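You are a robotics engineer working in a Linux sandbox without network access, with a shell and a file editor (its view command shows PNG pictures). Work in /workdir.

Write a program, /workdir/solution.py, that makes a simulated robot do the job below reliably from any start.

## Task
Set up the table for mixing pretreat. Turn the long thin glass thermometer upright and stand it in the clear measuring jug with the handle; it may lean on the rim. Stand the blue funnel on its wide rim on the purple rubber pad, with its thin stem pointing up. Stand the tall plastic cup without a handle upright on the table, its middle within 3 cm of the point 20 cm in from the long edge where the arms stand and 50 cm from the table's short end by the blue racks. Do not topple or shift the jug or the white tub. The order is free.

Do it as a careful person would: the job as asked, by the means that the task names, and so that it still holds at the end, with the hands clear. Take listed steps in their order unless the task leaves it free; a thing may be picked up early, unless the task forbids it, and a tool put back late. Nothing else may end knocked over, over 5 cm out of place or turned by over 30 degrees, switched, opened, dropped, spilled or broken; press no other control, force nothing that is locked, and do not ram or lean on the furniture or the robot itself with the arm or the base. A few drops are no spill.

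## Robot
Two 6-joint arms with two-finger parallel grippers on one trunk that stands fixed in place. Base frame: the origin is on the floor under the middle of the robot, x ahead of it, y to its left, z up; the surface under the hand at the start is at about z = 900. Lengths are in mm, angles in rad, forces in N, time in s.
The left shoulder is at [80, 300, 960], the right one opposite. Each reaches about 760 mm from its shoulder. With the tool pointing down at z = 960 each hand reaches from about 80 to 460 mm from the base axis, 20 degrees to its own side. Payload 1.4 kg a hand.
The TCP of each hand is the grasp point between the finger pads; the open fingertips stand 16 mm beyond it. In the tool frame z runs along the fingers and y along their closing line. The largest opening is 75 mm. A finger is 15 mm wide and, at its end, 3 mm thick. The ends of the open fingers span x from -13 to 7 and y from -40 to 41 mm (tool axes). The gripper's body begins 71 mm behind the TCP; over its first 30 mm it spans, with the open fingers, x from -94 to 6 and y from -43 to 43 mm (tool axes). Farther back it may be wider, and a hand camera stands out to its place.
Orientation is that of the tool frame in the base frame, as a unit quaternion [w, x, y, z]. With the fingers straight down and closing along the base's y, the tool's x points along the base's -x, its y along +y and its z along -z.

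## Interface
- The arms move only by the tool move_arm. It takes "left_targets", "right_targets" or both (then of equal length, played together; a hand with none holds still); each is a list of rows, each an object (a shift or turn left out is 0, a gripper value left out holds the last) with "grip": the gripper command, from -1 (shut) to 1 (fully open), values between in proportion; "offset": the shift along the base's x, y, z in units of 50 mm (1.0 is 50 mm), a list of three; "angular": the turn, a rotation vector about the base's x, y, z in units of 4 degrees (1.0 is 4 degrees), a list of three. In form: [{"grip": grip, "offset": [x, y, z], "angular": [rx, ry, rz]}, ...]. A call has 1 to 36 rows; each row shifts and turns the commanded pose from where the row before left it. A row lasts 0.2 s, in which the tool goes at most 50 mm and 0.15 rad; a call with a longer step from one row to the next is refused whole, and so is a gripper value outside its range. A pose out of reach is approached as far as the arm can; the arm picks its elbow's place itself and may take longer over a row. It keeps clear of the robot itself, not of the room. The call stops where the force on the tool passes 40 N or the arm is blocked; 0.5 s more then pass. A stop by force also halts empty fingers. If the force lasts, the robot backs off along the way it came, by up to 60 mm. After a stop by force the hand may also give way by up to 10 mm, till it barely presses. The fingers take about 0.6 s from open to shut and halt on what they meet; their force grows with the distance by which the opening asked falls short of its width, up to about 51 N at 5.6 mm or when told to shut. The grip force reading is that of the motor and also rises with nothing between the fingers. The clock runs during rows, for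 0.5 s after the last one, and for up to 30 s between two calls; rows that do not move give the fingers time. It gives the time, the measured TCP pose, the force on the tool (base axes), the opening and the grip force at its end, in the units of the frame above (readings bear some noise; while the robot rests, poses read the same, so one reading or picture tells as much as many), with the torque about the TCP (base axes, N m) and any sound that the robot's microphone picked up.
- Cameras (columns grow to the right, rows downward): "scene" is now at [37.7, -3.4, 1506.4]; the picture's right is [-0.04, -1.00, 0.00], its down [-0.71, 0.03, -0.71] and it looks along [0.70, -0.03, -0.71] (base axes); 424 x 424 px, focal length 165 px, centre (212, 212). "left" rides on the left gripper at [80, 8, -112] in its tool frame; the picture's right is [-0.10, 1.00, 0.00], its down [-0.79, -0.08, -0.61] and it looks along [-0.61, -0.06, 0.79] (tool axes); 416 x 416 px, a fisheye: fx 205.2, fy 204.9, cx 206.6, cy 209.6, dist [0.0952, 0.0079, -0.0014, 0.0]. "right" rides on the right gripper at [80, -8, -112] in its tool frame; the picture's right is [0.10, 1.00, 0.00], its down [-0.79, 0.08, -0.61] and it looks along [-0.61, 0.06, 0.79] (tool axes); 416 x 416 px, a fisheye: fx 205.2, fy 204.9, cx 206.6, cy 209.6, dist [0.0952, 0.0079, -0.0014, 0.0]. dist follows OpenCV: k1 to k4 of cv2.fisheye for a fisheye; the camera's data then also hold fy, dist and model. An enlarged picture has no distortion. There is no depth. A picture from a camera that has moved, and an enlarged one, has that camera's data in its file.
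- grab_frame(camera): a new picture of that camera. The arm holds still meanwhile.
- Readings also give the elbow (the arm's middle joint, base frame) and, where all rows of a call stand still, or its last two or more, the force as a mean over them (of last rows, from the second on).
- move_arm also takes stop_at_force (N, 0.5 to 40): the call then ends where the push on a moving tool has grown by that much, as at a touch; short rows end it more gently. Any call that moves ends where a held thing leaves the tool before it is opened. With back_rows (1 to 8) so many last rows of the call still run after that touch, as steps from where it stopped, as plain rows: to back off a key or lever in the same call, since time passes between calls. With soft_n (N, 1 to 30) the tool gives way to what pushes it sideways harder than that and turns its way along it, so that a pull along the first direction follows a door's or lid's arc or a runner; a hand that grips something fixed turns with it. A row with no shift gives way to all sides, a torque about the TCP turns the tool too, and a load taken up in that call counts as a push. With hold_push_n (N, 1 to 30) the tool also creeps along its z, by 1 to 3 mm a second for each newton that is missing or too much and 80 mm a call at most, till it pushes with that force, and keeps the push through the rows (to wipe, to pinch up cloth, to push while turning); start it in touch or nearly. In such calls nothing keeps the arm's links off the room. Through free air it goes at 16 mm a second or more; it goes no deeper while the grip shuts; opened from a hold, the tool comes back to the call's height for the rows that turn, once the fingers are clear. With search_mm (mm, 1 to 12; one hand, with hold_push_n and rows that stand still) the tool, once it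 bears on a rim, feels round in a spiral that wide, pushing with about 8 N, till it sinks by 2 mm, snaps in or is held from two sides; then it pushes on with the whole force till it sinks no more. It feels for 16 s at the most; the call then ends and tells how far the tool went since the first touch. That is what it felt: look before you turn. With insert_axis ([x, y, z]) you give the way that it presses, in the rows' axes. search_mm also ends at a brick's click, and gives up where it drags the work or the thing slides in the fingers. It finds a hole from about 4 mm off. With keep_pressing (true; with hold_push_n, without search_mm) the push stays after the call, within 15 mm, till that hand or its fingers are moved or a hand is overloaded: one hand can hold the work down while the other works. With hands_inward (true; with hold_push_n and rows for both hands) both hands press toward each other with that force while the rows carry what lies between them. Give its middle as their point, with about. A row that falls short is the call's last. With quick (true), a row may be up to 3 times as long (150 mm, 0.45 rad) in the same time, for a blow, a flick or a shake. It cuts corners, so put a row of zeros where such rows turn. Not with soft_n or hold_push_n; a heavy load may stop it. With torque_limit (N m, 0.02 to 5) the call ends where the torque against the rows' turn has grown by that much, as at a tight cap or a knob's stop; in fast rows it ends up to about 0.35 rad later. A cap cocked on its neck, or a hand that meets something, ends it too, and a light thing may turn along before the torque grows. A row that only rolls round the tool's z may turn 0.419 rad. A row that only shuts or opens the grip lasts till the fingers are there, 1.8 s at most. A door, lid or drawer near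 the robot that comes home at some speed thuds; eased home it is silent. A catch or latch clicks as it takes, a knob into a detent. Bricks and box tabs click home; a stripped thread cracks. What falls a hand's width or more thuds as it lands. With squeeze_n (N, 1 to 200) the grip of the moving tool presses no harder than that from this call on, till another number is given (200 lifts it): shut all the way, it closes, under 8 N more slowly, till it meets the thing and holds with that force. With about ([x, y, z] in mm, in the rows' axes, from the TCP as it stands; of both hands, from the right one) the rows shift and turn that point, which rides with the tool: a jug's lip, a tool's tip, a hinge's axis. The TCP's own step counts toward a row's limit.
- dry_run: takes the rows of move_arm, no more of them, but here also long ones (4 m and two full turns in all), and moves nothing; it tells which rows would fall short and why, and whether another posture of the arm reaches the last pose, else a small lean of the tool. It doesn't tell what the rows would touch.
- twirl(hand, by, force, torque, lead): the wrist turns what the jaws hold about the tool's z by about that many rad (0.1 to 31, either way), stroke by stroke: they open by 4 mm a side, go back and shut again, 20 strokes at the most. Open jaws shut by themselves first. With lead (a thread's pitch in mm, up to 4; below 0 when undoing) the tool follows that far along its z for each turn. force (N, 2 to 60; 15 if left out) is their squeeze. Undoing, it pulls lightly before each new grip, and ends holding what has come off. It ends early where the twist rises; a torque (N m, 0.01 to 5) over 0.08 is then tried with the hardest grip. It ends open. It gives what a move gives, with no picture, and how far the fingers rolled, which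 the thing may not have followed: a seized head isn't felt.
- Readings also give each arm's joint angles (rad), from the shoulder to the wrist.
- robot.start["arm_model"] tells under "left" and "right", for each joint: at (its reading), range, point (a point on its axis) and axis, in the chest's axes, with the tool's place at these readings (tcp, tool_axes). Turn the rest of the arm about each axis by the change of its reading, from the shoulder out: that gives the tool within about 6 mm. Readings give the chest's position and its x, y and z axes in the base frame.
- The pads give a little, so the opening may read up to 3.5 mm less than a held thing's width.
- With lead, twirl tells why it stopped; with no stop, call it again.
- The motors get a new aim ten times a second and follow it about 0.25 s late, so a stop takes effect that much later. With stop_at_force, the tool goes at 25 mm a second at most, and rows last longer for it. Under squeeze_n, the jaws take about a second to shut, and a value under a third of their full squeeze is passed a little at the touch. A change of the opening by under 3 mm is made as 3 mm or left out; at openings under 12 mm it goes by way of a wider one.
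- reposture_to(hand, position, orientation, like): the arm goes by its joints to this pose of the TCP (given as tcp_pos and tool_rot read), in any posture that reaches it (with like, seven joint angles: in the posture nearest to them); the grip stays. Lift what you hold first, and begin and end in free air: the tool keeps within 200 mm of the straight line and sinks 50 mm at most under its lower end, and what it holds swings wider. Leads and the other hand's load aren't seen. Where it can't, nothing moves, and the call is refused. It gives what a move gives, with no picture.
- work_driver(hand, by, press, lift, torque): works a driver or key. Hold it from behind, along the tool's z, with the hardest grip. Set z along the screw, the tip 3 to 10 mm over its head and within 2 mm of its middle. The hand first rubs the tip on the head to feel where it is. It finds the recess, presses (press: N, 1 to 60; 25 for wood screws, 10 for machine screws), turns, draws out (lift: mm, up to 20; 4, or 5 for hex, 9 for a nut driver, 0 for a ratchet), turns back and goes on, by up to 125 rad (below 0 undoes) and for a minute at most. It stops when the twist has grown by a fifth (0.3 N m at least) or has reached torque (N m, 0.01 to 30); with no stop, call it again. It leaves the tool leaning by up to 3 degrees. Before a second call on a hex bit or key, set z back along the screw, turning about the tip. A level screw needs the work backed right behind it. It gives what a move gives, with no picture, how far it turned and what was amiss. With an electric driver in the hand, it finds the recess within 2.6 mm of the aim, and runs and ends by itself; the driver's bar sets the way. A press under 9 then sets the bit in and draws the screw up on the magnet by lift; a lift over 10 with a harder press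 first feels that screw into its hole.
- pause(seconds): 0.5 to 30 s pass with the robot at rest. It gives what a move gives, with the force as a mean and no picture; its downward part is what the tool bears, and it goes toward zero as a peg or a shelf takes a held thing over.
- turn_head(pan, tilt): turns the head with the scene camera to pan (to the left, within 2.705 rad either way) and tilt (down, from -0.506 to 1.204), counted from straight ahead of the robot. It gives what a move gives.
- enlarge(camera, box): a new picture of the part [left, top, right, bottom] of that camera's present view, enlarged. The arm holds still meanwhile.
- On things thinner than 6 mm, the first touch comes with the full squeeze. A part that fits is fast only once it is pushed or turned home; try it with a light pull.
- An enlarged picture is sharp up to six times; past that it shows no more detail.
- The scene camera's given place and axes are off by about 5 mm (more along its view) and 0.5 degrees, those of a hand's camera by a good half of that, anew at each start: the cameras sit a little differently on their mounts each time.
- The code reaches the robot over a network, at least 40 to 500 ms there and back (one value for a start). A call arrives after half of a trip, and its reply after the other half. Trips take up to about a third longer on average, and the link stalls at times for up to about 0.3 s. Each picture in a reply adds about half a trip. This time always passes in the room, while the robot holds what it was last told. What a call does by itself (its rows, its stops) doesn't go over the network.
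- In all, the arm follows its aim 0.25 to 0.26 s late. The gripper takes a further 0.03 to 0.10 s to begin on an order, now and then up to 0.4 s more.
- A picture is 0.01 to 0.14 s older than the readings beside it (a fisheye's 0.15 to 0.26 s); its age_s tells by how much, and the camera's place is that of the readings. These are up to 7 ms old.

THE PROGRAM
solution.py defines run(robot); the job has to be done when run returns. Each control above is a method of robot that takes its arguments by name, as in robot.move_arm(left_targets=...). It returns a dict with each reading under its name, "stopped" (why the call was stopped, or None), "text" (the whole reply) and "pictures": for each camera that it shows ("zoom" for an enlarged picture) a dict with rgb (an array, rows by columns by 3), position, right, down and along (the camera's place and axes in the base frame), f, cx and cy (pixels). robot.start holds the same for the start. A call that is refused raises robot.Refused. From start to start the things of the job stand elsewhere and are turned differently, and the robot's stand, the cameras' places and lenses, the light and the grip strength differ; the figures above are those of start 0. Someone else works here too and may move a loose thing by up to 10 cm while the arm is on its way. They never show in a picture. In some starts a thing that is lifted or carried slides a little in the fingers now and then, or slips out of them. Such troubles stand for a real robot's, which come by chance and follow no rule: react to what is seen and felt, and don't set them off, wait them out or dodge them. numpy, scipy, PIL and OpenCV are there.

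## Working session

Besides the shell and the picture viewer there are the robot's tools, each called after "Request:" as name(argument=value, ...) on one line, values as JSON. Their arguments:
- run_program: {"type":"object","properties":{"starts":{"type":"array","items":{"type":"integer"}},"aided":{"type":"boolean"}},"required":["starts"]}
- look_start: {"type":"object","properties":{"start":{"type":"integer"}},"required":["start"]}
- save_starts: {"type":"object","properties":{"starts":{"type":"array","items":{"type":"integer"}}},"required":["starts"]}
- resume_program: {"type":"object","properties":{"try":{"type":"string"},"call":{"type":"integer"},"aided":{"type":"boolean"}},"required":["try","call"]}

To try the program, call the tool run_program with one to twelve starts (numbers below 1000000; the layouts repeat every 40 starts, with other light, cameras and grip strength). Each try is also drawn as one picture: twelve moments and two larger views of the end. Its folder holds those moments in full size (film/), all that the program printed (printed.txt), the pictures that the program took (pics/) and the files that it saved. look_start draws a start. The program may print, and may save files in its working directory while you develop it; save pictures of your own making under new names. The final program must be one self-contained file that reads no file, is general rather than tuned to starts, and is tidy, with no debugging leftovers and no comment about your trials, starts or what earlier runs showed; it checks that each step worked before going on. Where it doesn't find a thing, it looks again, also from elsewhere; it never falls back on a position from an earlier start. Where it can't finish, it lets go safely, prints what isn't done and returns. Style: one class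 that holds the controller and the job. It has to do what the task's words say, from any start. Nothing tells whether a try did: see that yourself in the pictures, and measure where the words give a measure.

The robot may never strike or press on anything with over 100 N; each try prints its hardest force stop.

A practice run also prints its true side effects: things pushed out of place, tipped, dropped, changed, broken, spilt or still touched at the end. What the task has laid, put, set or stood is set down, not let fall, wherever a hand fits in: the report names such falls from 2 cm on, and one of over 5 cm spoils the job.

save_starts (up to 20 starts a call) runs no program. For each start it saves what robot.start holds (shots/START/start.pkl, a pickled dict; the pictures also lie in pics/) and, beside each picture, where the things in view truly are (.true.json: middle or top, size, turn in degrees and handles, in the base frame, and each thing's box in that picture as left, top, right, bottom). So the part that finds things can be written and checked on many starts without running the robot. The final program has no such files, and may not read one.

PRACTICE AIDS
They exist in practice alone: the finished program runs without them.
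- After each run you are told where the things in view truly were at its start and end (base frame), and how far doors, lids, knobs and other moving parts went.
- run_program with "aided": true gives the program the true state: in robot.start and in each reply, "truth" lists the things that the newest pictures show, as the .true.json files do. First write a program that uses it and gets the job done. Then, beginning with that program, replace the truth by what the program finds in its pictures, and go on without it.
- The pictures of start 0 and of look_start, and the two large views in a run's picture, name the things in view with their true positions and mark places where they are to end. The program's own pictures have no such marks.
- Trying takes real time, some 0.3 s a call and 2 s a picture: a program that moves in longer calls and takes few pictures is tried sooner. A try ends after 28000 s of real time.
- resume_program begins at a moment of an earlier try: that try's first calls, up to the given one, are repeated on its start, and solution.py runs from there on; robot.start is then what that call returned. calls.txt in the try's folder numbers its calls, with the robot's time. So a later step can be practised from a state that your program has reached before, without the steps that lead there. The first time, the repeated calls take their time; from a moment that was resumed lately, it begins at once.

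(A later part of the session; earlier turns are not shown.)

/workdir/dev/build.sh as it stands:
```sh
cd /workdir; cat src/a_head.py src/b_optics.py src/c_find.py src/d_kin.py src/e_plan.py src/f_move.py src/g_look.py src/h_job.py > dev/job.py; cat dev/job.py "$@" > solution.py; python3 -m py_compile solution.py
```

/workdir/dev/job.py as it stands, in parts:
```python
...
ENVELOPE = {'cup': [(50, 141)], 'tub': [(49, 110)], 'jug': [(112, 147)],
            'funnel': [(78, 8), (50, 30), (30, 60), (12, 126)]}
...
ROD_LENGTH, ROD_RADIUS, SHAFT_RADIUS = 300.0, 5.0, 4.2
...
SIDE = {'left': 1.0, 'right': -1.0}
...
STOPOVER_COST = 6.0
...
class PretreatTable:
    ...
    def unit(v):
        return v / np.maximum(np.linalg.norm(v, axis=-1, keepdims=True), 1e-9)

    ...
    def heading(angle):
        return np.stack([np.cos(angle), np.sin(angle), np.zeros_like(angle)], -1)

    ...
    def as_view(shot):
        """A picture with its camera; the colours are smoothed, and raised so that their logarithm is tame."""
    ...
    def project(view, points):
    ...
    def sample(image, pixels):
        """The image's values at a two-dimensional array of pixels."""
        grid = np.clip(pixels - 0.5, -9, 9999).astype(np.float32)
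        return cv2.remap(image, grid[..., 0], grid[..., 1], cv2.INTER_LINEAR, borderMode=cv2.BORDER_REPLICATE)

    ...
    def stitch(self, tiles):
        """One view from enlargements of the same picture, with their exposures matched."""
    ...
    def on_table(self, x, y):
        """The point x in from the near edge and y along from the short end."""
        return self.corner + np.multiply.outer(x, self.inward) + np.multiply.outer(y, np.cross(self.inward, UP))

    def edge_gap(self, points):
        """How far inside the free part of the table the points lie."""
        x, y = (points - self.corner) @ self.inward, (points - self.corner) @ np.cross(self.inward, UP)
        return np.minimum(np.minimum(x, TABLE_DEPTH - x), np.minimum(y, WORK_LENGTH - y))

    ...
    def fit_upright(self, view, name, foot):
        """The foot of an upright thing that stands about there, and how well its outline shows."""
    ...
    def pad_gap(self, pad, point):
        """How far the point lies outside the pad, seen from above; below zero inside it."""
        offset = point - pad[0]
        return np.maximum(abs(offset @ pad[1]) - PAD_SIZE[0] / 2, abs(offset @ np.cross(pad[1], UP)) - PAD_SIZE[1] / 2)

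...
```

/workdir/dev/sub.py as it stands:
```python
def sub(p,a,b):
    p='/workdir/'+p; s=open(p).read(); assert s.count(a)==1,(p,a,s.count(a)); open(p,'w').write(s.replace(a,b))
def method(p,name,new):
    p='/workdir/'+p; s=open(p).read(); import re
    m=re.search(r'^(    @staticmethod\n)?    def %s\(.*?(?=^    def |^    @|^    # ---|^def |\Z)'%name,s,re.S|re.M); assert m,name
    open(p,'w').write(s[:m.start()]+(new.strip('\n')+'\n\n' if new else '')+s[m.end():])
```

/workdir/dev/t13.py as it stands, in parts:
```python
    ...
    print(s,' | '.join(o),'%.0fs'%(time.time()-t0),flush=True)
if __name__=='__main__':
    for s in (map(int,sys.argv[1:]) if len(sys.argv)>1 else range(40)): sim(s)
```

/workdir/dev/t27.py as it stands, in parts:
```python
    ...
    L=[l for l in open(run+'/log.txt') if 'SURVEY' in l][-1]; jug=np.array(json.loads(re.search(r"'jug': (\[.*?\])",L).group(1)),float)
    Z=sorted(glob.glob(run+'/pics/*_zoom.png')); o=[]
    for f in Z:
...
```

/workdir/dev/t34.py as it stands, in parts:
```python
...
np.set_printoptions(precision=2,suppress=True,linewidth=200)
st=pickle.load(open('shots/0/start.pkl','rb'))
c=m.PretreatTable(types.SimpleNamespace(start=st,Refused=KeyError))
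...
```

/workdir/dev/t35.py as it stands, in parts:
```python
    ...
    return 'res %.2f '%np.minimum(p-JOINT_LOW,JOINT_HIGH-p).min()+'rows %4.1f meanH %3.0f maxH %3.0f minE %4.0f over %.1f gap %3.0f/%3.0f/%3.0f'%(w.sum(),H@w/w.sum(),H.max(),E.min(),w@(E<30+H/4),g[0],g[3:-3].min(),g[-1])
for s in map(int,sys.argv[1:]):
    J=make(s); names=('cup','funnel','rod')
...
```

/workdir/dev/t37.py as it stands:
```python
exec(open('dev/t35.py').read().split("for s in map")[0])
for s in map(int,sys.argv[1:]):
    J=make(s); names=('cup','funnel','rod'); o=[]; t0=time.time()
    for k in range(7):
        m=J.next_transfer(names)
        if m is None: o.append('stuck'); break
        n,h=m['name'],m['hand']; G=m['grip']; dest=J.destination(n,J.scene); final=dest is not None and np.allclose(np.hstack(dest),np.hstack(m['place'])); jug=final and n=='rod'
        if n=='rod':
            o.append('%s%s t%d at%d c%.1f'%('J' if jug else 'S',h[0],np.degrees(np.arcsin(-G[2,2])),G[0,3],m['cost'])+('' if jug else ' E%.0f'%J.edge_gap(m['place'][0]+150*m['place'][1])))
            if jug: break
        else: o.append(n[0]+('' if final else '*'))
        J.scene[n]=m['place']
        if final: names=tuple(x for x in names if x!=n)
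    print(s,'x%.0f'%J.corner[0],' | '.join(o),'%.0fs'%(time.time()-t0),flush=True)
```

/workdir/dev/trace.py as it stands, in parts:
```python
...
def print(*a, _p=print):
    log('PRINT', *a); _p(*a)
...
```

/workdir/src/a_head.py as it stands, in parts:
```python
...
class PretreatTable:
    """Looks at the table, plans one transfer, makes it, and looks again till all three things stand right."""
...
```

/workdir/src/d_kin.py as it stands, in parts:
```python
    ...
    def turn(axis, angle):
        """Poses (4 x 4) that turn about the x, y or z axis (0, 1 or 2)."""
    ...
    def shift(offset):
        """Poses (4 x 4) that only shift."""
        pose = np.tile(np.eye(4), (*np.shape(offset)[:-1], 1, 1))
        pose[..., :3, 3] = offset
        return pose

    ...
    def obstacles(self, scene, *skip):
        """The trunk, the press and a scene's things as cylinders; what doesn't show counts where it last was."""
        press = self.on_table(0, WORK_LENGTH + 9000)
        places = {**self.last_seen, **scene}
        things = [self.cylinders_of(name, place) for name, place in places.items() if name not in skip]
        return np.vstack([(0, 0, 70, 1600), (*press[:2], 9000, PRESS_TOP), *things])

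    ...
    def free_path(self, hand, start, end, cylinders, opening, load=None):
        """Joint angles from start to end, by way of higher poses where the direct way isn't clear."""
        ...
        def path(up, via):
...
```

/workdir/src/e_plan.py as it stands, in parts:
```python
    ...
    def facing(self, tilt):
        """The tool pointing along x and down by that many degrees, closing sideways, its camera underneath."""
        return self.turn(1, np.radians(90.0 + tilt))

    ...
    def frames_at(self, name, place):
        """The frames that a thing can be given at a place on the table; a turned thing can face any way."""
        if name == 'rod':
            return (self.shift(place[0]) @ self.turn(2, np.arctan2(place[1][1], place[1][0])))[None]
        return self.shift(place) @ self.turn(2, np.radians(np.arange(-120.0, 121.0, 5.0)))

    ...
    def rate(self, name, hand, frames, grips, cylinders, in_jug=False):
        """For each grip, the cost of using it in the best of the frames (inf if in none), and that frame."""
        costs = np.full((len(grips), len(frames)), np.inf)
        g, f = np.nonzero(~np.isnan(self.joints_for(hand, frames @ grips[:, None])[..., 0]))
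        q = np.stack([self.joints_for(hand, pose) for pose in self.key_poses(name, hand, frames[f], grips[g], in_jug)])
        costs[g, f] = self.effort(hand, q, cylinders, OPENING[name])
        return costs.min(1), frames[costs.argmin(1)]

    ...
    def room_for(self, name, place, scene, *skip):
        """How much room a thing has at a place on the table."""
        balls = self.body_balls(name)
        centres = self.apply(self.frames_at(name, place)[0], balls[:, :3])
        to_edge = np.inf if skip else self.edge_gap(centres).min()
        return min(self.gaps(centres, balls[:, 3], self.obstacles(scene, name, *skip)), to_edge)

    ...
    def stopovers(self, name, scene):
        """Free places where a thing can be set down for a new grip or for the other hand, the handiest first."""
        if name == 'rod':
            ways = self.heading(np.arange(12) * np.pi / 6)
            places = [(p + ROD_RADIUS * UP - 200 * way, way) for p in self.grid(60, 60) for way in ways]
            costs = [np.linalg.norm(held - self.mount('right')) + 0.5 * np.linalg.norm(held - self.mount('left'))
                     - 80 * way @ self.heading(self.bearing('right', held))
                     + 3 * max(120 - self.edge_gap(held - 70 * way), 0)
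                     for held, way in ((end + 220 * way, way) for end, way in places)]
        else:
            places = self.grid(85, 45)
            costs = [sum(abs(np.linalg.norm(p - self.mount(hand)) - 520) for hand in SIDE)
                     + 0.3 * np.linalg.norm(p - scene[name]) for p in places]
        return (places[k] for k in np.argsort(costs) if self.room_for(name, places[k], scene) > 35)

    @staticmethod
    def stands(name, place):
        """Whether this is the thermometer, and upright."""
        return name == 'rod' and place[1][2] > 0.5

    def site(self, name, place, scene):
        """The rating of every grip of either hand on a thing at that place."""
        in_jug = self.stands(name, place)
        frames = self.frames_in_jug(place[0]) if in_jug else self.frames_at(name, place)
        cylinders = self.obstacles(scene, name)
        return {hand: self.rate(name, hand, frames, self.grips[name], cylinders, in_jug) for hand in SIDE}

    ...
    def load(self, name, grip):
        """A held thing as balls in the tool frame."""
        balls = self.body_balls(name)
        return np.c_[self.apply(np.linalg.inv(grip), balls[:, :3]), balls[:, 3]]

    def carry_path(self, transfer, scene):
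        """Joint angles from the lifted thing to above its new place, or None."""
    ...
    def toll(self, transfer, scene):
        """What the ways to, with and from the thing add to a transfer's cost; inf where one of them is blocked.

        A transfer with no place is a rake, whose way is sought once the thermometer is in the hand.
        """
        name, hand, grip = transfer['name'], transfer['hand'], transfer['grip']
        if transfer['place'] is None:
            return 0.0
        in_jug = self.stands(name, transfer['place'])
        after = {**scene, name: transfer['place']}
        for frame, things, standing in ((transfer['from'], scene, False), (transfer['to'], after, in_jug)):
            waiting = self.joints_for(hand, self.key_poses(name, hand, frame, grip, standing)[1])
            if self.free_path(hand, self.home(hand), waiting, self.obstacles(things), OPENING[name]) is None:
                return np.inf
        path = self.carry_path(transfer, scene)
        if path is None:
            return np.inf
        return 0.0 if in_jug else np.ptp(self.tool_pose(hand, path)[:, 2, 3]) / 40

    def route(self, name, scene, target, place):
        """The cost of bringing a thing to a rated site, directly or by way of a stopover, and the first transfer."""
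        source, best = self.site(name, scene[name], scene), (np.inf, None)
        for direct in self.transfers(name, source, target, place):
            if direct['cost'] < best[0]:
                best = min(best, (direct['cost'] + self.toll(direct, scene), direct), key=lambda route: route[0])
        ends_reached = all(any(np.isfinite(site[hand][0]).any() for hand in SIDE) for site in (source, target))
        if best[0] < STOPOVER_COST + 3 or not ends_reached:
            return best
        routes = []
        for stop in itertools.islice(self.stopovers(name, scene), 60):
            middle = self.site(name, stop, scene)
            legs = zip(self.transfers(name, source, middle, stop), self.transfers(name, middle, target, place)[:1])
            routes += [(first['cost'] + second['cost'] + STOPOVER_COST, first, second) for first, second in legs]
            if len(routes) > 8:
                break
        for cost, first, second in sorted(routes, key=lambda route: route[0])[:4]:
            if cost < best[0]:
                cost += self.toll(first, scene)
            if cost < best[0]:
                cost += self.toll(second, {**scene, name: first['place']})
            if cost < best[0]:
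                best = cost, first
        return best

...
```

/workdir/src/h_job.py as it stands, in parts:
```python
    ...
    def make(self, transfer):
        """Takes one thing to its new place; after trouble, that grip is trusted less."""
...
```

```bash
cd /workdir && python3 - <<'EOF'
import sys; sys.path.insert(0,'dev')
from sub import *
sub('src/e_plan.py',"""                     + 3 * max(120 - self.edge_gap(held - 70 * way), 0)
""","")
sub('src/e_plan.py',"""        return (places[k] for k in np.argsort(costs) if self.room_for(name, places[k], scene) > 35)
""","""        order = np.argsort(costs + 75 * np.array([self.brink(name, place) for place in places]))
        return (places[k] for k in order if self.room_for(name, places[k], scene) > 35)

    def brink(self, name, place):
        \"\"\"A cost for a place so near the table's edge that the thing could go over if it slipped there.\"\"\"
        middle = place[0] + ROD_LENGTH / 2 * place[1] if name == 'rod' else place
        return max(115 - self.edge_gap(middle), 0) / 25
""")
sub('src/e_plan.py',"""            middle = self.site(name, stop, scene)
""","""            middle, extra = self.site(name, stop, scene), STOPOVER_COST + self.brink(name, stop)
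""")
sub('src/e_plan.py',"second['cost'] + STOPOVER_COST, first","second['cost'] + extra, first")
sub('src/e_plan.py',"""        path = self.carry_path(transfer, scene)
        if path is None:""","""        path = self.carry_path(transfer, scene)
        if path is None:""")
EOF
export OMP_NUM_THREADS=1 OPENBLAS_NUM_THREADS=1; (python3 dev/t37.py 6 10 18 22 24 25 28  > /tmp/a.txt 2>&1 &  python3 dev/t37.py 2 29 33 37 39 38 > /tmp/b.txt 2>&1; wait); cat /tmp/a.txt /tmp/b.txt | sort -n -s
```

```text
2 x300 f | Sr t62 at211 c1.9 E145 | Jr t90 at205 c0.6 76s
6 x450 f | Sr t49 at139 c5.5 E60 | c | Jr t73 at201 c11.0 9s
10 x450 f | c | Sr t73 at208 c2.1 E60 | Jr t82 at230 c2.7 11s
18 x300 f | Sl t62 at198 c1.9 E155 | Jr t82 at205 c2.0 9s
22 x400 f | Sr t74 at208 c0.8 E60 | Jr t90 at205 c0.5 49s
24 x400 Sr t74 at86 c1.7 E60 | f | Jr t90 at205 c1.6 76s
25 x300 f | Sr t74 at208 c0.8 E120 | c | Jr t90 at205 c0.4 34s
28 x350 f* | f | Sr t74 at146 c1.1 E120 | c | Jr t90 at205 c1.0 23s
29 x450 f | Sl t62 at83 c2.8 E60 | c | Jr t74 at232 c3.6 8s
33 x350 Sr t74 at208 c0.8 E120 | c | f | Jr t77 at207 c0.9 26s
37 x400 Sr t74 at208 c0.7 E60 | Jr t90 at230 c0.8 32s
38 x300 f | Sr t90 at230 c0.6 E120 | c | Jr t90 at205 c0.4 18s
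39 x300 f | Sl t74 at146 c1.2 E197 | Jl t73 at201 c3.8 23s
```

```bash
cd /workdir && cat > dev/t38.py <<'EOF'
exec(open('dev/t35.py').read().split("for s in map")[0])
PretreatTable.low_path_=PretreatTable.low_path
def quick(self,hand,a,b,cyl,load):
    if np.isnan([a,b]).any(): return None
    p=self.free_path(hand,a,b,cyl,10,load)
    return p if p is not None else self.low_path_(hand,a,b,cyl,load)
PretreatTable.low_path=quick
seed=int(sys.argv[1]); rng=np.random.default_rng(seed); n=0
while n<int(sys.argv[2]):
    s=int(rng.integers(40)); J=make(s); J.scene['cup']=J.on_table(200,500); J.scene['funnel']=J.scene['pad'][0]
    jug=J.scene['jug']; mid=jug+rng.uniform(0,1)*(np.array([J.corner[0]+110,0,900])-jug)+np.append(rng.normal(size=2)*80,5); way=J.heading(rng.uniform(0,2*np.pi))
    P=mid+np.linspace(-150,150,30)[:,None]*way; d=lambda c:np.hypot(*(P-c)[:,:2].T).min()
    if J.edge_gap(mid)<15 or d(jug)<57 or d(J.scene['cup'])<42 or d(J.scene['tub'])<38 or min(J.pad_gap(J.scene['pad'],p) for p in P)<6: continue
    n+=1; J.scene['rod']=(mid-150*way,way); t0=time.time(); o=[]
    names=('rod',)
    for k in range(5):
        m=(J.choose if hasattr(J,'choose') else J.next_transfer)(names)
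        if m is None: o.append('STUCK'); break
        o.append('%s%s c%.0f'%(m['name'][0],m['hand'][0],m['cost'])); J.scene[m['name']]=m['place']
        if J.stands(m['name'],m['place']): break
        if m['name']!='rod': names=tuple(set(names)|{m['name']})
    print(s,'x%.0f'%J.corner[0],mid[:2].round(),'yaw %.0f'%np.degrees(np.arctan2(way[1],way[0])),'jug %.0f cup %.0f'%(d(jug),d(J.on_table(200,500))),' '.join(o),'%.0fs'%(time.time()-t0),flush=True)
EOF
export OMP_NUM_THREADS=1 OPENBLAS_NUM_THREADS=1; (timeout 550 python3 dev/t38.py 1 40  > /tmp/a.txt 2>&1 &  timeout 550 python3 dev/t38.py 2 40 > /tmp/b.txt 2>&1; wait); cat /tmp/a.txt /tmp/b.txt | wc -l;  cat /tmp/a.txt /tmp/b.txt | grep STUCK
```

```text
80
1 x400 [ 597. -213.] yaw 145 jug 98 cup 95 STUCK 0s
26 x400 [553.  -4.] yaw 40 jug 236 cup 104 STUCK 0s
1 x400 [ 483. -263.] yaw -152 jug 81 cup 95 STUCK 0s
23 x300 [ 565. -256.] yaw -178 jug 233 cup 59 STUCK 0s
10 x450 [ 527. -219.] yaw 54 jug 93 cup 59 STUCK 0s
4 x300 [ 426. -219.] yaw -135 jug 64 cup 117 STUCK 0s
27 x300 [ 560. -178.] yaw 130 jug 165 cup 71 STUCK 0s
34 x300 [ 495. -194.] yaw 6 jug 119 cup 143 STUCK 0s
32 x350 [ 566. -413.] yaw 46 jug 79 cup 238 STUCK 0s
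8 x300 [ 579. -125.] yaw 104 jug 151 cup 47 STUCK 0s
28 x350 [ 618. -250.] yaw 29 jug 78 cup 208 STUCK 0s
5 x350 [ 405. -399.] yaw 33 jug 88 cup 69 STUCK 0s
15 x300 [ 749. -188.] yaw 168 jug 179 cup 116 STUCK 0s
2 x300 [ 506. -321.] yaw -149 jug 117 cup 108 STUCK 0s
20 x350 [ 549. -316.] yaw 109 jug 75 cup 56 STUCK 0s
37 x400 [ 675. -237.] yaw 36 jug 66 cup 75 STUCK 0s
10 x450 [528. -36.] yaw 99 jug 176 cup 118 STUCK 0s
26 x400 [ 496. -145.] yaw -114 jug 79 cup 76 STUCK 0s
15 x300 [ 672. -269.] yaw -39 jug 77 cup 93 STUCK 0s
6 x450 [ 627. -468.] yaw 162 jug 58 cup 405 STUCK 0s
30 x400 [603. -86.] yaw -137 jug 99 cup 64 STUCK 0s
28 x350 [ 693. -394.] yaw 74 jug 59 cup 272 STUCK 0s
27 x300 [428. -15.] yaw 55 jug 120 cup 50 STUCK 0s
17 x350 [ 763. -226.] yaw -61 jug 105 cup 152 STUCK 0s
21 x300 [ 483. -349.] yaw 27 jug 100 cup 258 STUCK 0s
23 x300 [ 549. -363.] yaw 16 jug 107 cup 170 STUCK 0s
39 x300 [ 521. -173.] yaw -24 jug 105 cup 149 STUCK 0s
10 x450 [ 469. -288.] yaw -172 jug 80 cup 220 STUCK 0s
33 x350 [ 704. -167.] yaw -38 jug 164 cup 83 STUCK 0s
12 x300 [ 637. -308.] yaw -113 jug 182 cup 259 STUCK 0s
12 x300 [ 538. -138.] yaw 47 jug 84 cup 121 STUCK 0s
```

```bash
cd /workdir && cat > dev/t39.py <<'EOF'
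exec(open('dev/t35.py').read().split("for s in map")[0])
import re
def more(self):
    choices = (40,65,90,120, 150,180, 205, 230, 255), (40,50, 62, 75, 90, 103), (-16,-8, 0, 8,16), (0, np.pi)
    for at, tilt, lean, flip in itertools.product(*choices):
        sine, cosine = np.sin(np.radians(tilt)), np.cos(np.radians(tilt))
        beyond = 16 - (ROD_RADIUS - 0.5 - 6.5 * abs(cosine)) / sine
        yield (self.shift([at, 0, 0]) @ self.turn(0, np.radians(lean)) @ self.turn(2, flip) @ self.facing(tilt) @ self.shift([0, 0, -beyond]))
for l in (open('/tmp/a.txt').read()+open('/tmp/b.txt').read()).split('\n'):
    if 'STUCK' not in l: continue
    s,_,x,y,yaw=map(float,re.findall(r'-?\d+',l)[:5]); J=make(int(s)); J.scene['cup']=J.on_table(200,500); J.scene['funnel']=J.scene['pad'][0]
    way=J.heading(np.radians(yaw)); rod=(np.array([x,y,905])-150*way,way); J.scene['rod']=rod; F=J.frames_at('rod',rod); G=J.grips['rod']; G2=np.array(list(more(J)))
    def n(G,*skip,jug=112):
        ENVELOPE['jug']=[(jug,147)]; c=J.obstacles(J.scene,'rod',*skip); ENVELOPE['jug']=[(112,147)]
        return '%3d'%sum(np.isfinite(J.rate('rod',h,F,G,c)[0]).sum() for h in SIDE)
    print(l[:52].ljust(52),'now',n(G),'free',n(G,'cup','jug'),'nocup',n(G,'cup'),'jug62',n(G,jug=62),'| more',n(G2),'nocup',n(G2,'cup'),'jug62',n(G2,jug=62),'both',n(G2,'cup',jug=62))
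EOF
cp /tmp/a.txt /tmp/a38.txt; cp /tmp/b.txt /tmp/b38.txt; sed -i 's#/tmp/a.txt#/tmp/a38.txt#; s#/tmp/b.txt#/tmp/b38.txt#' dev/t39.py; python3 dev/t39.py
```

```text
1 x400 [ 597. -213.] yaw 145 jug 98 cup 95 STUCK 0s  now   2 free  31 nocup   4 jug62   8 | more  13 nocup  26 jug62  29 both  68
26 x400 [553.  -4.] yaw 40 jug 236 cup 104 STUCK 0s  now   6 free  11 nocup  11 jug62   6 | more 106 nocup 141 jug62 106 both 141
1 x400 [ 483. -263.] yaw -152 jug 81 cup 95 STUCK 0s now   8 free  56 nocup   8 jug62  31 | more  26 nocup  26 jug62  81 both  82
23 x300 [ 565. -256.] yaw -178 jug 233 cup 59 STUCK  now   0 free  44 nocup  44 jug62   0 | more   3 nocup 153 jug62   3 both 153
10 x450 [ 527. -219.] yaw 54 jug 93 cup 59 STUCK 0s  now   0 free  34 nocup   0 jug62  22 | more   2 nocup   2 jug62  72 both  72
4 x300 [ 426. -219.] yaw -135 jug 64 cup 117 STUCK 0 now   0 free  64 nocup   0 jug62   1 | more   0 nocup   0 jug62   9 both  10
27 x300 [ 560. -178.] yaw 130 jug 165 cup 71 STUCK 0 now   1 free  47 nocup   6 jug62  22 | more   7 nocup  26 jug62 103 both 172
34 x300 [ 495. -194.] yaw 6 jug 119 cup 143 STUCK 0s now   0 free  42 nocup   0 jug62  28 | more  34 nocup  34 jug62 138 both 138
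32 x350 [ 566. -413.] yaw 46 jug 79 cup 238 STUCK 0s now   0 free  25 nocup   0 jug62   0 | more   0 nocup   0 jug62   7 both   7
8 x300 [ 579. -125.] yaw 104 jug 151 cup 47 STUCK 0s now   0 free   2 nocup   2 jug62   0 | more   0 nocup  28 jug62  29 both  76
28 x350 [ 618. -250.] yaw 29 jug 78 cup 208 STUCK 0s now   0 free  14 nocup   0 jug62   0 | more   2 nocup   2 jug62  33 both  33
5 x350 [ 405. -399.] yaw 33 jug 88 cup 69 STUCK 0s   now   0 free  64 nocup   0 jug62   9 | more  18 nocup  18 jug62  93 both 104
15 x300 [ 749. -188.] yaw 168 jug 179 cup 116 STUCK  now   0 free   3 nocup   2 jug62   0 | more   0 nocup  13 jug62   2 both  22
2 x300 [ 506. -321.] yaw -149 jug 117 cup 108 STUCK  now   0 free  54 nocup   6 jug62  39 | more   9 nocup  49 jug62 103 both 156
20 x350 [ 549. -316.] yaw 109 jug 75 cup 56 STUCK 0s now   0 free  54 nocup  24 jug62   2 | more   3 nocup  51 jug62  12 both  94
37 x400 [ 675. -237.] yaw 36 jug 66 cup 75 STUCK 0s  now   0 free   5 nocup   0 jug62   0 | more   0 nocup   0 jug62   0 both   6
10 x450 [528. -36.] yaw 99 jug 176 cup 118 STUCK 0s  now  27 free  30 nocup  27 jug62  30 | more 139 nocup 139 jug62 162 both 162
26 x400 [ 496. -145.] yaw -114 jug 79 cup 76 STUCK 0 now   0 free  58 nocup   1 jug62  12 | more   1 nocup  26 jug62  44 both 101
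15 x300 [ 672. -269.] yaw -39 jug 77 cup 93 STUCK 0s now   0 free   4 nocup   0 jug62   0 | more   0 nocup  13 jug62   0 both  32
6 x450 [ 627. -468.] yaw 162 jug 58 cup 405 STUCK 0s now   0 free  24 nocup   0 jug62   0 | more   0 nocup   0 jug62   0 both   0
30 x400 [603. -86.] yaw -137 jug 99 cup 64 STUCK 0s  now   0 free  24 nocup   0 jug62   0 | more   0 nocup   0 jug62  14 both  34
28 x350 [ 693. -394.] yaw 74 jug 59 cup 272 STUCK 0s now   0 free   0 nocup   0 jug62   0 | more   0 nocup   0 jug62   0 both   0
27 x300 [428. -15.] yaw 55 jug 120 cup 50 STUCK 0s   now   0 free  79 nocup  60 jug62  10 | more  15 nocup 216 jug62  89 both 331
17 x350 [ 763. -226.] yaw -61 jug 105 cup 152 STUCK  now   0 free   0 nocup   0 jug62   0 | more   0 nocup   0 jug62   0 both   0
21 x300 [ 483. -349.] yaw 27 jug 100 cup 258 STUCK 0 now   0 free  46 nocup   0 jug62   6 | more  11 nocup  11 jug62  66 both  66
23 x300 [ 549. -363.] yaw 16 jug 107 cup 170 STUCK 0 now   0 free  31 nocup   0 jug62  24 | more   1 nocup   1 jug62  94 both  94
39 x300 [ 521. -173.] yaw -24 jug 105 cup 149 STUCK  now   0 free  36 nocup   0 jug62   6 | more  14 nocup  14 jug62 101 both 101
10 x450 [ 469. -288.] yaw -172 jug 80 cup 220 STUCK  now  10 free  58 nocup  10 jug62  33 | more  32 nocup  32 jug62  86 both  86
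33 x350 [ 704. -167.] yaw -38 jug 164 cup 83 STUCK 0 now   0 free   0 nocup   0 jug62   0 | more   0 nocup  11 jug62   1 both  13
12 x300 [ 637. -308.] yaw -113 jug 182 cup 259 STUCK now   0 free   0 nocup   0 jug62   0 | more   3 nocup   3 jug62  29 both  29
12 x300 [ 538. -138.] yaw 47 jug 84 cup 121 STUCK 0s now   6 free  28 nocup   9 jug62  14 | more  14 nocup  26 jug62  53 both  66
```

```bash
cd /workdir && python3 - <<'EOF'
import json,glob
for s in range(0,40,4):
    for t in json.load(open(f'shots/{s}/pics/000_scene.true.json'))['things']:
        if 'jug' in t['name']: print(s,t)
EOF
ls runs/034_start40/pics | head -30; cat src/b_optics.py
```

```text
0 {'name': 'measuring jug', 'centre': [621.0, -336.0, 972.0], 'size': [173.0, 120.0, 145.0], 'yaw': -3.0, 'tilt': 0, 'foot_top_z': [900.0, 1045.0], 'handles': [[701.0, -340.0, 980.0]], 'box': [262, 181, 295, 221]}
4 {'name': 'measuring jug', 'centre': [418.0, -301.0, 972.0], 'size': [173.0, 120.0, 145.0], 'yaw': 174.0, 'tilt': 0, 'foot_top_z': [900.0, 1045.0], 'handles': [[338.0, -293.0, 980.0]], 'box': [269, 158, 314, 214]}
8 {'name': 'measuring jug', 'centre': [476.0, -279.0, 972.0], 'size': [173.0, 120.0, 145.0], 'yaw': 24.0, 'tilt': 0, 'foot_top_z': [900.0, 1045.0], 'handles': [[550.0, -246.0, 980.0]], 'box': [254, 223, 294, 269]}
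12 {'name': 'measuring jug', 'centre': [415.0, -332.0, 972.0], 'size': [173.0, 120.0, 145.0], 'yaw': -178.0, 'tilt': 0, 'foot_top_z': [900.0, 1045.0], 'handles': [[335.0, -335.0, 980.0]], 'box': [286, 175, 340, 241]}
16 {'name': 'measuring jug', 'centre': [450.0, -296.0, 972.0], 'size': [173.0, 120.0, 145.0], 'yaw': -180.0, 'tilt': 0, 'foot_top_z': [900.0, 1045.0], 'handles': [[370.0, -296.0, 980.0]], 'box': [272, 224, 312, 277]}
20 {'name': 'measuring jug', 'centre': [505.0, -457.0, 972.0], 'size': [173.0, 120.0, 145.0], 'yaw': -134.0, 'tilt': 0, 'foot_top_z': [900.0, 1045.0], 'handles': [[449.0, -515.0, 980.0]], 'box': [283, 143, 329, 169]}
24 {'name': 'measuring jug', 'centre': [662.0, -335.0, 972.0], 'size': [173.0, 120.0, 145.0], 'yaw': -20.0, 'tilt': 0, 'foot_top_z': [900.0, 1045.0], 'handles': [[737.0, -362.0, 980.0]], 'box': [264, 154, 299, 196]}
28 {'name': 'measuring jug', 'centre': [668.0, -318.0, 972.0], 'size': [173.0, 120.0, 145.0], 'yaw': 7.0, 'tilt': 0, 'foot_top_z': [900.0, 1045.0], 'handles': [[747.0, -308.0, 980.0]], 'box': [251, 150, 282, 190]}
32 {'name': 'measuring jug', 'centre': [502.0, -343.0, 972.0], 'size': [173.0, 120.0, 145.0], 'yaw': 130.0, 'tilt': 0, 'foot_top_z': [900.0, 1045.0], 'handles': [[450.0, -281.0, 980.0]], 'box': [279, 175, 321, 199]}
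36 {'name': 'measuring jug', 'centre': [513.0, -383.0, 972.0], 'size': [173.0, 120.0, 145.0], 'yaw': 175.0, 'tilt': 0, 'foot_top_z': [900.0, 1045.0], 'handles': [[433.0, -376.0, 980.0]], 'box': [269, 193, 307, 238]}
000_left.json
000_left.png
000_right.json
000_right.png
000_scene.json
000_scene.png
010_scene.json
010_scene.png
011_zoom.json
011_zoom.png
012_zoom.json
012_zoom.png
013_zoom.json
013_zoom.png
015_left.json
015_left.png
020_right.json
020_right.png
024_zoom.json
024_zoom.png
025_zoom.json
025_zoom.png
026_zoom.json
026_zoom.png
030_left.json
030_left.png
034_left.json
034_left.png
042_left.json
042_left.png
    # ------------------------------------------------------------------ optics

    @staticmethod
    def unit(v):
        return v / np.maximum(np.linalg.norm(v, axis=-1, keepdims=True), 1e-9)

    @staticmethod
    def heading(angle):
        return np.stack([np.cos(angle), np.sin(angle), np.zeros_like(angle)], -1)

    @staticmethod
    def as_view(shot):
        """A picture with its camera; the colours are smoothed, and raised so that their logarithm is tame."""
        rgb = np.asarray(shot['rgb'], np.float32)
        return {'eye': np.array(shot['position'], float),
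                'axes': np.array([shot['right'], shot['down'], shot['along']], float),
                'focal': np.array([shot['f'], shot.get('fy', shot['f'])], float),
                'centre': np.array([shot['cx'], shot['cy']], float),
                'dist': shot['dist'] if shot.get('model') == 'fisheye' else None,
                'rgb': cv2.GaussianBlur(rgb + 12, (0, 0), 0.8),
                'hidden': np.zeros(rgb.shape[:2], bool)}

    @staticmethod
    def displaced(view, change):
        """The view with its camera shifted by change[:3] and turned by change[3:6] degrees."""
        turn = Rotation.from_rotvec(change[3:6], degrees=True).as_matrix()
        return dict(view, eye=view['eye'] + change[:3], axes=view['axes'] @ turn.T)

    @staticmethod
    def project(view, points):
        d = (np.asarray(points, float) - view['eye']) @ view['axes'].T
        if view['dist'] is None:
            return view['centre'] + view['focal'] * d[..., :2] / np.maximum(d[..., 2:], 1.0)
        r = np.maximum(np.linalg.norm(d[..., :2], axis=-1, keepdims=True), 1e-9)
        angle = np.arctan2(r, d[..., 2:])
        bent = angle * np.polyval([*view['dist'][::-1], 1.0], angle ** 2)
        return view['centre'] + view['focal'] * d[..., :2] * bent / r

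    def ray(self, view, pixels):
        xy = (np.asarray(pixels, float) - view['centre']) / view['focal']
        depth = np.ones_like(xy[..., :1])
        if view['dist'] is not None:
            angle = bent = np.maximum(np.linalg.norm(xy, axis=-1, keepdims=True), 1e-9)
            for _ in range(8):
                angle = bent / np.polyval([*view['dist'][::-1], 1.0], angle ** 2)
            xy, depth = xy * np.sin(angle) / bent, np.cos(angle)
        return self.unit(np.concatenate([xy, depth], -1) @ view['axes'])

    def cast(self, view, pixels, height):
        """Where the pixels' rays come down to that height."""
        d = self.ray(view, pixels)
        return view['eye'] + d * (height - view['eye'][2]) / np.minimum(d[..., 2:], -1e-3)

    @staticmethod
    def sample(image, pixels):
        """The image's values at a two-dimensional array of pixels."""
        grid = np.clip(pixels - 0.5, -9, 9999).astype(np.float32)
        return cv2.remap(image, grid[..., 0], grid[..., 1], cv2.INTER_LINEAR, borderMode=cv2.BORDER_REPLICATE)

    @staticmethod
    def in_sight(view, pixels):
        size = np.array(view['hidden'].shape[::-1])
        at = np.clip(pixels, 0, size - 1).astype(int)
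        return ((pixels > 3) & (pixels < size - 3)).all(-1) & ~view['hidden'][at[..., 1], at[..., 0]]

    def trace(self, view, points, tangents):
        """Pixels of an outline and its outward normals in the picture."""
        pixels = self.project(view, points)
        along = self.unit(self.project(view, points + 0.1 * tangents) - pixels)
        return pixels, np.stack([-along[..., 1], along[..., 0]], -1)

    def segment(self, a, b, step):
        t = np.arange(0.5, np.linalg.norm(b - a) / step) * step
        way = self.unit(b - a)
        return a + np.outer(t, way), np.tile(way, (len(t), 1))

    def outline(self, name, foot, eye, step):
        """Points and tangents of the outline of an upright turned thing, and of its top rim."""
        profile = np.array(PROFILE[name])
        offset = eye - foot
        far, bearing = np.hypot(*offset[:2]), np.arctan2(offset[1], offset[0])
        rises = np.diff(np.vstack([[0, 0], profile, [0, profile[-1, 1]]]), axis=0)
        points, tangents = [], []
        for k, (r, z) in enumerate(profile):
            a = np.linspace(0, 2 * np.pi, max(8, int(2 * np.pi * r / step)), endpoint=False)
            below, above = (dz * (far * np.cos(a - bearing) - r) > dr * (offset[2] - z) for dr, dz in rises[k:k + 2])
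            convex = rises[k, 0] * rises[k + 1, 1] > rises[k, 1] * rises[k + 1, 0]
            shown = ((below != above) & convex) | (k == len(profile) - 1 and r > 10)
            points.append(r * self.heading(a[shown]) + z * UP)
            tangents.append(self.heading(a[shown] + np.pi / 2) * np.where(above & ~below, -1, 1)[shown, None]
                            * (-1 if k == len(profile) - 1 and offset[2] < z else 1))
        for (r, z), (dr, dz) in zip(profile[:-1], rises[1:-1]):
            cosine = (r + dr / dz * (offset[2] - z)) / far
            for side in (1, -1) if abs(cosine) < 1 and dz > step else ():
                out = self.heading(bearing + side * np.arccos(cosine))
                p, t = self.segment(r * out + z * UP, (r + dr) * out + (z + dz) * UP, step)
                points.append(p)
                tangents.append(side * t)
        return foot + np.vstack(points), np.vstack(tangents)

    def support(self, view, points, tangents, blur):
        """How well each of many outlines runs along edges of the picture (up to 1)."""
        pixels, normals = self.trace(view, points, tangents)
        light = np.log(cv2.GaussianBlur(view['rgb'].mean(-1), (0, 0), blur))
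        slope = self.sample(np.dstack(np.gradient(light)[::-1]), pixels)
        aligned, total = (slope * normals).sum(-1) ** 2, (slope ** 2).sum(-1)
        seen = self.in_sight(view, pixels)
        merit = ((2 * aligned - total) / (total + (0.007 / blur) ** 2) * seen).sum(1)
        return merit / np.maximum(seen.sum(1), 0.75 * seen.sum(1).max() + 1)

    def nearest_edges(self, view, pixels, normals, width):
        """For each pixel, how far along its normal the likeliest edge lies, and how well it shows (0 to 1)."""
        steps = np.arange(-np.ceil(2 * width) - 1, np.ceil(2 * width) + 1.1, 0.5)
        line = pixels[:, None] + steps[:, None] * normals[:, None]
        sideways = 1.2 * (normals[:, None, ::-1] * [-1, 1])
        tone = sum(self.sample(view['rgb'], line + k * sideways) for k in (-1, 0, 1))
        tone /= tone.mean(1, keepdims=True) + 1
        slope = np.sqrt(((tone[:, 3:-1] - tone[:, 1:-3]) ** 2).mean(-1))
        left, mid, right, steps = slope[:, :-2], slope[:, 1:-1], slope[:, 2:], steps[3:-3]
        peaks = (mid >= left) & (mid > right)
        merit = peaks * mid ** 2 / (mid ** 2 + 0.03 ** 2) * np.exp(-0.5 * (steps / width) ** 2)
        best = np.arange(len(merit)), merit.argmax(1)
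        between = (left - right)[best] / np.minimum((left - 2 * mid + right)[best], -1e-9)
        return steps[best[1]] + 0.25 * np.clip(between, -2, 2), merit[best] * self.in_sight(view, pixels)

    def fit_edges(self, model, start, spread, widths, prior=None):
        """Adjusts parameters till the outlines that model(x, x_held) lists as (view, points, tangents) lie on edges.

        Returns the parameters and, for each outline, how well it is borne out (0 to 1).
        """
        x, spread = np.array(start, float), np.array(spread, float)
        prior = x.copy() if prior is None else prior
        for width in widths:
            parts = model(x, x)
            traces = [self.trace(*part) for part in parts]
            found = [self.nearest_edges(part[0], *trace, width) for part, trace in zip(parts, traces)]
            gap, merit = (np.concatenate(column) for column in zip(*found))
            pixels, normals = (np.vstack(column) for column in zip(*traces))
            jacobian = np.array([
                ((np.vstack([self.project(v, p) for v, p, _ in model(x + nudge, x)]) - pixels) * normals).sum(1)
                for nudge in np.diag(0.01 * spread)]).T / (0.01 * spread)
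            step = np.zeros(len(x))
            for _ in range(3):
                weight = merit / (1 + ((gap - jacobian @ step) / (0.7 * width)) ** 2) / (0.5 * (width + 1) ** 2)
                step = np.linalg.solve(jacobian.T @ (jacobian * weight[:, None]) + np.diag(spread ** -2),
                                       jacobian.T @ (weight * gap) + (prior - x) / spread ** 2)
            x += step
        seen = [max(self.in_sight(part[0], trace[0]).sum(), 12) for part, trace in zip(parts, traces)]
        return x, [merit.sum() / count for (_, merit), count in zip(found, seen)]

    def stitch(self, tiles):
        """One view from enlargements of the same picture, with their exposures matched."""
        focal = tiles[0]['focal']
        corners = np.array([(np.array(c) - t['centre']) * focal / t['focal']
                            for t in tiles for c in ((0, 0), t['hidden'].shape[::-1])])
        centre, size = -corners.min(0), tuple(int(n) for n in np.ptp(corners, axis=0))
        total, weights = np.zeros((*size[::-1], 3), np.float32), np.zeros((*size[::-1], 1), np.float32)
        for tile in tiles:
            scale = focal / tile['focal']
            warp = np.c_[np.diag(scale), centre - scale * tile['centre'] + (scale - 1) / 2]
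            tone = cv2.warpAffine(np.log(tile['rgb']), warp, size, borderMode=cv2.BORDER_REPLICATE)
            cover = cv2.dilate(cv2.warpAffine(np.ones(tile['hidden'].shape, np.uint8), warp, size), np.ones((5, 5)))
            weight = np.minimum(cv2.distanceTransform(cover, cv2.DIST_L1, 3), 200)[..., None] ** 2
            shared = (weights * weight)[..., 0] > 0
            if shared.any():
                tone += np.median(total[shared] / weights[shared] - tone[shared], axis=0)
            total += tone * weight
            weights += weight
        return dict(tiles[0], centre=centre, rgb=np.exp(total / np.maximum(weights, 1e-6)), hidden=weights[..., 0] < 5)
```

```bash
cd /workdir && cat > dev/t40.py <<'EOF'
import sys,numpy as np,types,os,pickle,time,json,glob,cv2,re
src=''.join(open('src/'+f).read()+'\n' for f in sorted(os.listdir('src')) if f.endswith('.py'))
m=types.ModuleType('m'); exec(src,m.__dict__)
np.set_printoptions(precision=2,suppress=True,linewidth=200)
c=m.PretreatTable(types.SimpleNamespace(start=pickle.load(open('shots/0/start.pkl','rb')),Refused=KeyError))
def shot(p):
    j=json.load(open(p[:-4]+'.json')); j=j.get('camera',j) if isinstance(j.get('camera'),dict) else j; return c.as_view(dict(j,rgb=cv2.imread(p)[...,::-1]))
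def jug(s):
    for cam in ('scene','right','left'):
        for t in json.load(open(f'shots/{s%40}/pics/000_{cam}.true.json'))['things']:
            if 'jug' in t['name']: y=np.radians(t['yaw']); p=np.array(t['centre'])-15*c.heading(y); p[2]=900; return p,y
def views(run,which=0):
    Z=sorted(glob.glob(run+'/pics/*_zoom.png')); N=[int(os.path.basename(z)[:3]) for z in Z]
    G=[Z[k:k+3] for k in range(len(Z)-2) if N[k+2]==N[k]+2 and (k==0 or N[k-1]!=N[k]-1)]
    return c.stitch([shot(z) for z in G[which]])
if __name__=='__main__':
    T=[]
    for run in sorted(glob.glob('runs/034*')):
        s=int(run.split('start')[1]); p,y=jug(s); v=views(run,1); u=c.project(v,p+70*m.UP).astype(int); sc=v['focal'][0]/np.linalg.norm(p-v['eye']); r=int(135*sc)
        im=np.pad(v['rgb'],((200,200),(200,200),(0,0)))[u[1]-r+200:u[1]+r+200,u[0]-r+200:u[0]+r+200]; im=cv2.resize((im-12).clip(0,255).astype(np.uint8),(330,330),interpolation=cv2.INTER_CUBIC)
        cv2.putText(im,'%d y%.0f'%(s,np.degrees(y)),(5,15),0,0.5,(255,0,0)); T.append(im)
    cv2.imwrite('m.png',np.vstack([np.hstack(T[k:k+4]) for k in (0,4,8)])[...,::-1])
EOF
cat runs/034_start40/pics/011_zoom.json; python3 dev/t40.py
```

```text
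{"position": [36.5, -0.1, 1504.4], "right": [-0.0004, -1.0, 0.0], "down": [-0.7246, 0.0003, -0.6892], "along": [0.6892, -0.0003, -0.7246], "f": 487.7, "cx": 213.4, "cy": 213.4, "age_s": 0.038}
```

View /workdir/m.png

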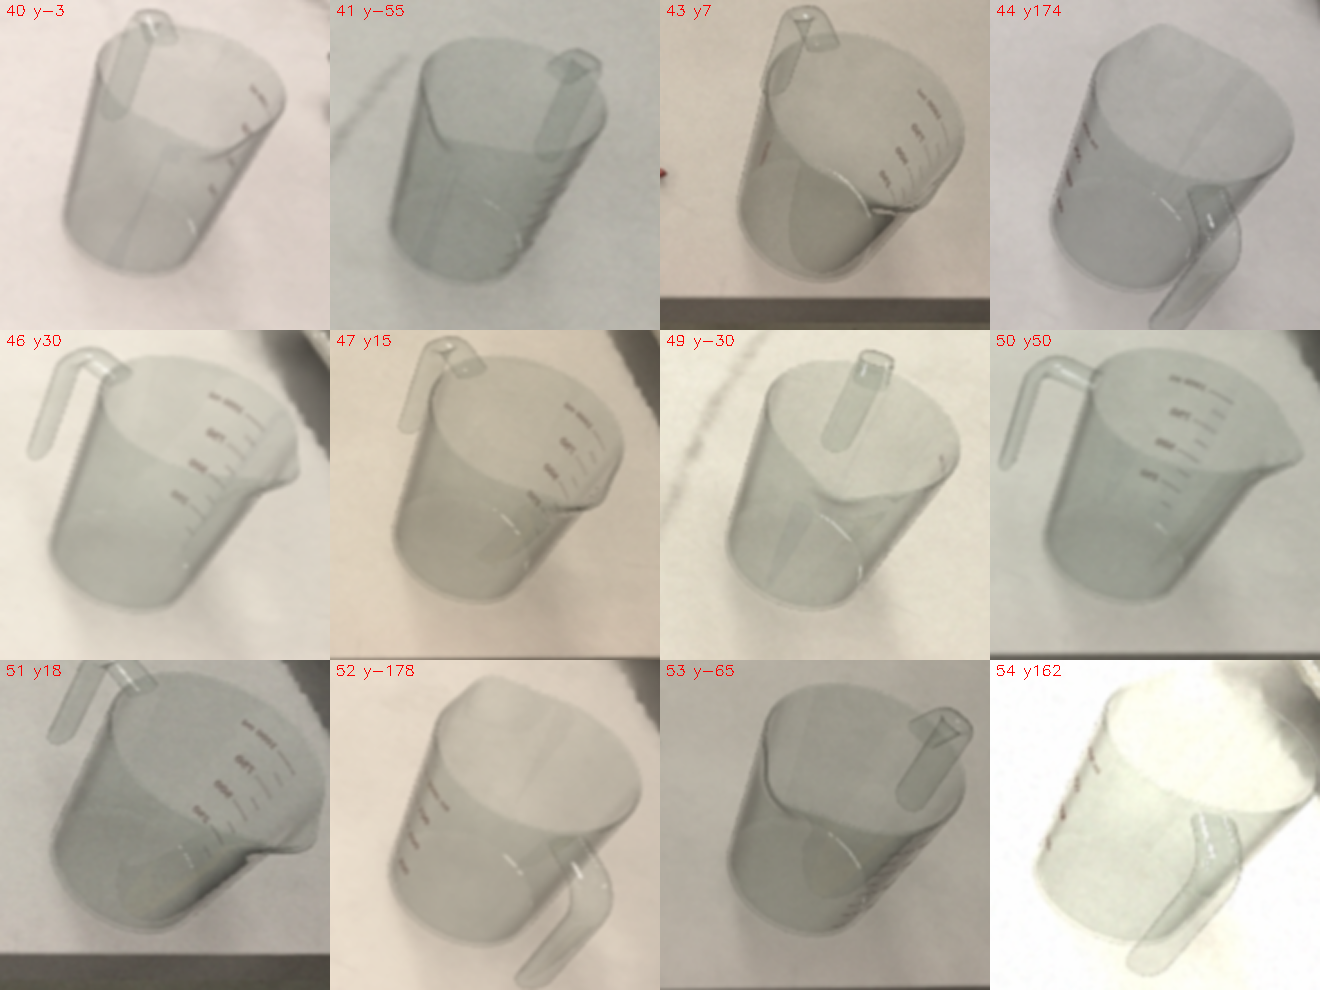

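```bash
cd /workdir && cat > dev/t41.py <<'EOF'
exec(open('dev/t40.py').read().split("if __name__")[0])
import itertools
D=[]
if os.path.exists('/tmp/jugs.pkl'): D=pickle.load(open('/tmp/jugs.pkl','rb'))
else:
    for run in sorted(glob.glob('runs/02[4-9]*')+glob.glob('runs/03[0-6]*')):
        s=int(run.split('start')[1]); p,y=jug(s)
        try: v=views(run,1)
        except Exception as e: continue
        f,mer=c.fit_upright(v,'jug',p)
        if mer<0.5: print(run,'merit',mer); continue
        u=c.project(v,f+70*m.UP).astype(int); lo=np.maximum(u-170,0); v=dict(v,rgb=v['rgb'][lo[1]:u[1]+170,lo[0]:u[0]+170].copy(),hidden=v['hidden'][lo[1]:u[1]+170,lo[0]:u[0]+170].copy(),centre=v['centre']-lo)
        D.append((run,v,f,y))
    pickle.dump(D,open('/tmp/jugs.pkl','wb'))
def score(v,f,R=97,w=10,t=4,z0=45,z1=110,k=0):
    ways=c.heading(np.radians(np.arange(0,360,2.))); mid=f+R*ways[:,None]+np.linspace(z0,z1,14)[:,None]*m.UP
    across=c.unit(np.cross(mid-v['eye'],m.UP)); sine=np.abs((across*ways[:,None]).sum(-1,keepdims=True)); half=np.hypot(t*sine,w*np.sqrt(1-sine**2))
    light=np.log(v['rgb'].mean(-1)); S=lambda o:c.sample(light,c.project(v,mid+o*across))
    if k==0: d=[np.clip(S(s*(half+2.5))-S(s*(half-2)),-0.05,0.06).mean(1) for s in (1,-1)]
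    else: d=[np.median(S(s*(half+2.5))-S(s*(half-2)),1) for s in (1,-1)]
    return np.minimum(*d)
if __name__=='__main__':
  print(len(D))
  for R,w,t,k in itertools.product((94,97,100),(8,10),(3,5),(0,1)):
    E=[];M=[];T=[]
    for run,v,f,y in D:
        s=score(v,f,R,w,t,k=k); e=(np.arange(0,360,2.)-np.degrees(y)+180)%360-180; E.append(e[s.argmax()]); M.append(s[abs(e)<10].max()-s[abs(e)>20].max()); T.append(s[abs(e)<10].max())
    print(R,w,t,k,'wrong',(np.abs(E)>12).sum(),'margin',np.percentile(M,[0,5,25,50]).round(3)*100,'true',np.percentile(T,[0,5,25,50]).round(3)*100)
EOF
python3 dev/t41.py
```

```text
runs/026_start13 merit 0.425838719553569
runs/026_start20 merit 0.4865331879384078
runs/028_start12 merit 0.22846186916180775
runs/029_start37 merit 0.3456433703972266
runs/030_start12 merit 0.22927632969517203
runs/033_start63 merit 0.24020201668166702
runs/033_start77 merit 0.3726261217398701
77
94 8 3 0 wrong 58 margin [-4.4 -4.2 -2.3 -1.6] true [-2.  -1.   0.7  1.2]
94 8 3 1 wrong 58 margin [-6.  -5.5 -2.7 -1.6] true [-4.  -2.1  0.7  1.2]
94 8 5 0 wrong 46 margin [-4.7 -2.8 -2.  -0.9] true [-0.2  0.3  0.7  1.6]
94 8 5 1 wrong 50 margin [-5.6 -3.8 -1.7 -1.1] true [-0.5  0.3  0.7  1.3]
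94 10 3 0 wrong 33 margin [-4.5 -3.6 -1.1  0.4] true [-2.3 -1.4  1.3  2.1]
94 10 3 1 wrong 33 margin [-5.7 -4.1 -1.2  0.4] true [-3.2 -2.4  1.   2.4]
94 10 5 0 wrong 10 margin [-1.9 -0.4  0.7  1.5] true [0.1 1.5 2.8 3.7]
94 10 5 1 wrong 15 margin [-2.3 -0.9  0.8  2.2] true [0.2 1.5 3.1 4.5]
97 8 3 0 wrong 53 margin [-4.5 -3.7 -1.9 -1.3] true [-1.5 -0.1  0.7  1.4]
97 8 3 1 wrong 56 margin [-5.5 -4.2 -2.6 -1.3] true [-1.8 -0.6  0.6  1.3]
97 8 5 0 wrong 45 margin [-4.2 -2.8 -1.6 -0.4] true [0.1 0.3 0.8 1.7]
97 8 5 1 wrong 50 margin [-5.2 -3.7 -1.7 -0.6] true [-0.   0.2  0.7  1.6]
97 10 3 0 wrong 25 margin [-3.7 -2.  -0.9  0.5] true [-1.1  0.3  1.1  2.5]
97 10 3 1 wrong 21 margin [-3.3 -2.5 -0.6  1.1] true [-1.8  0.2  1.3  2.7]
97 10 5 0 wrong 11 margin [-1.7 -1.4  0.5  1.5] true [0.4 0.7 2.  4. ]
97 10 5 1 wrong 16 margin [-2.5 -1.4  0.7  2.4] true [0.2 0.6 1.9 5.1]
100 8 3 0 wrong 50 margin [-4.1 -2.6 -1.6 -0.6] true [0.2 0.3 1.  1.7]
100 8 3 1 wrong 53 margin [-6.1 -3.6 -1.9 -1. ] true [-0.   0.3  0.8  1.5]
100 8 5 0 wrong 47 margin [-5.6 -4.  -1.8 -0.4] true [-1.6 -0.1  0.8  1.3]
100 8 5 1 wrong 50 margin [-11.9 -11.4  -2.2  -0.9] true [-1.9 -0.2  0.5  1.3]
100 10 3 0 wrong 24 margin [-2.4 -1.7 -0.2  1.2] true [-0.1  0.5  1.4  2.7]
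100 10 3 1 wrong 26 margin [-2.8 -1.5 -0.3  1.5] true [-0.2  0.2  1.4  3.5]
100 10 5 0 wrong 20 margin [-5.9 -4.  -0.2  1.7] true [-1.4 -0.1  1.5  2.7]
100 10 5 1 wrong 19 margin [-13.9 -12.7  -0.3   2.5] true [-1.8 -0.1  1.6  4.1]
```

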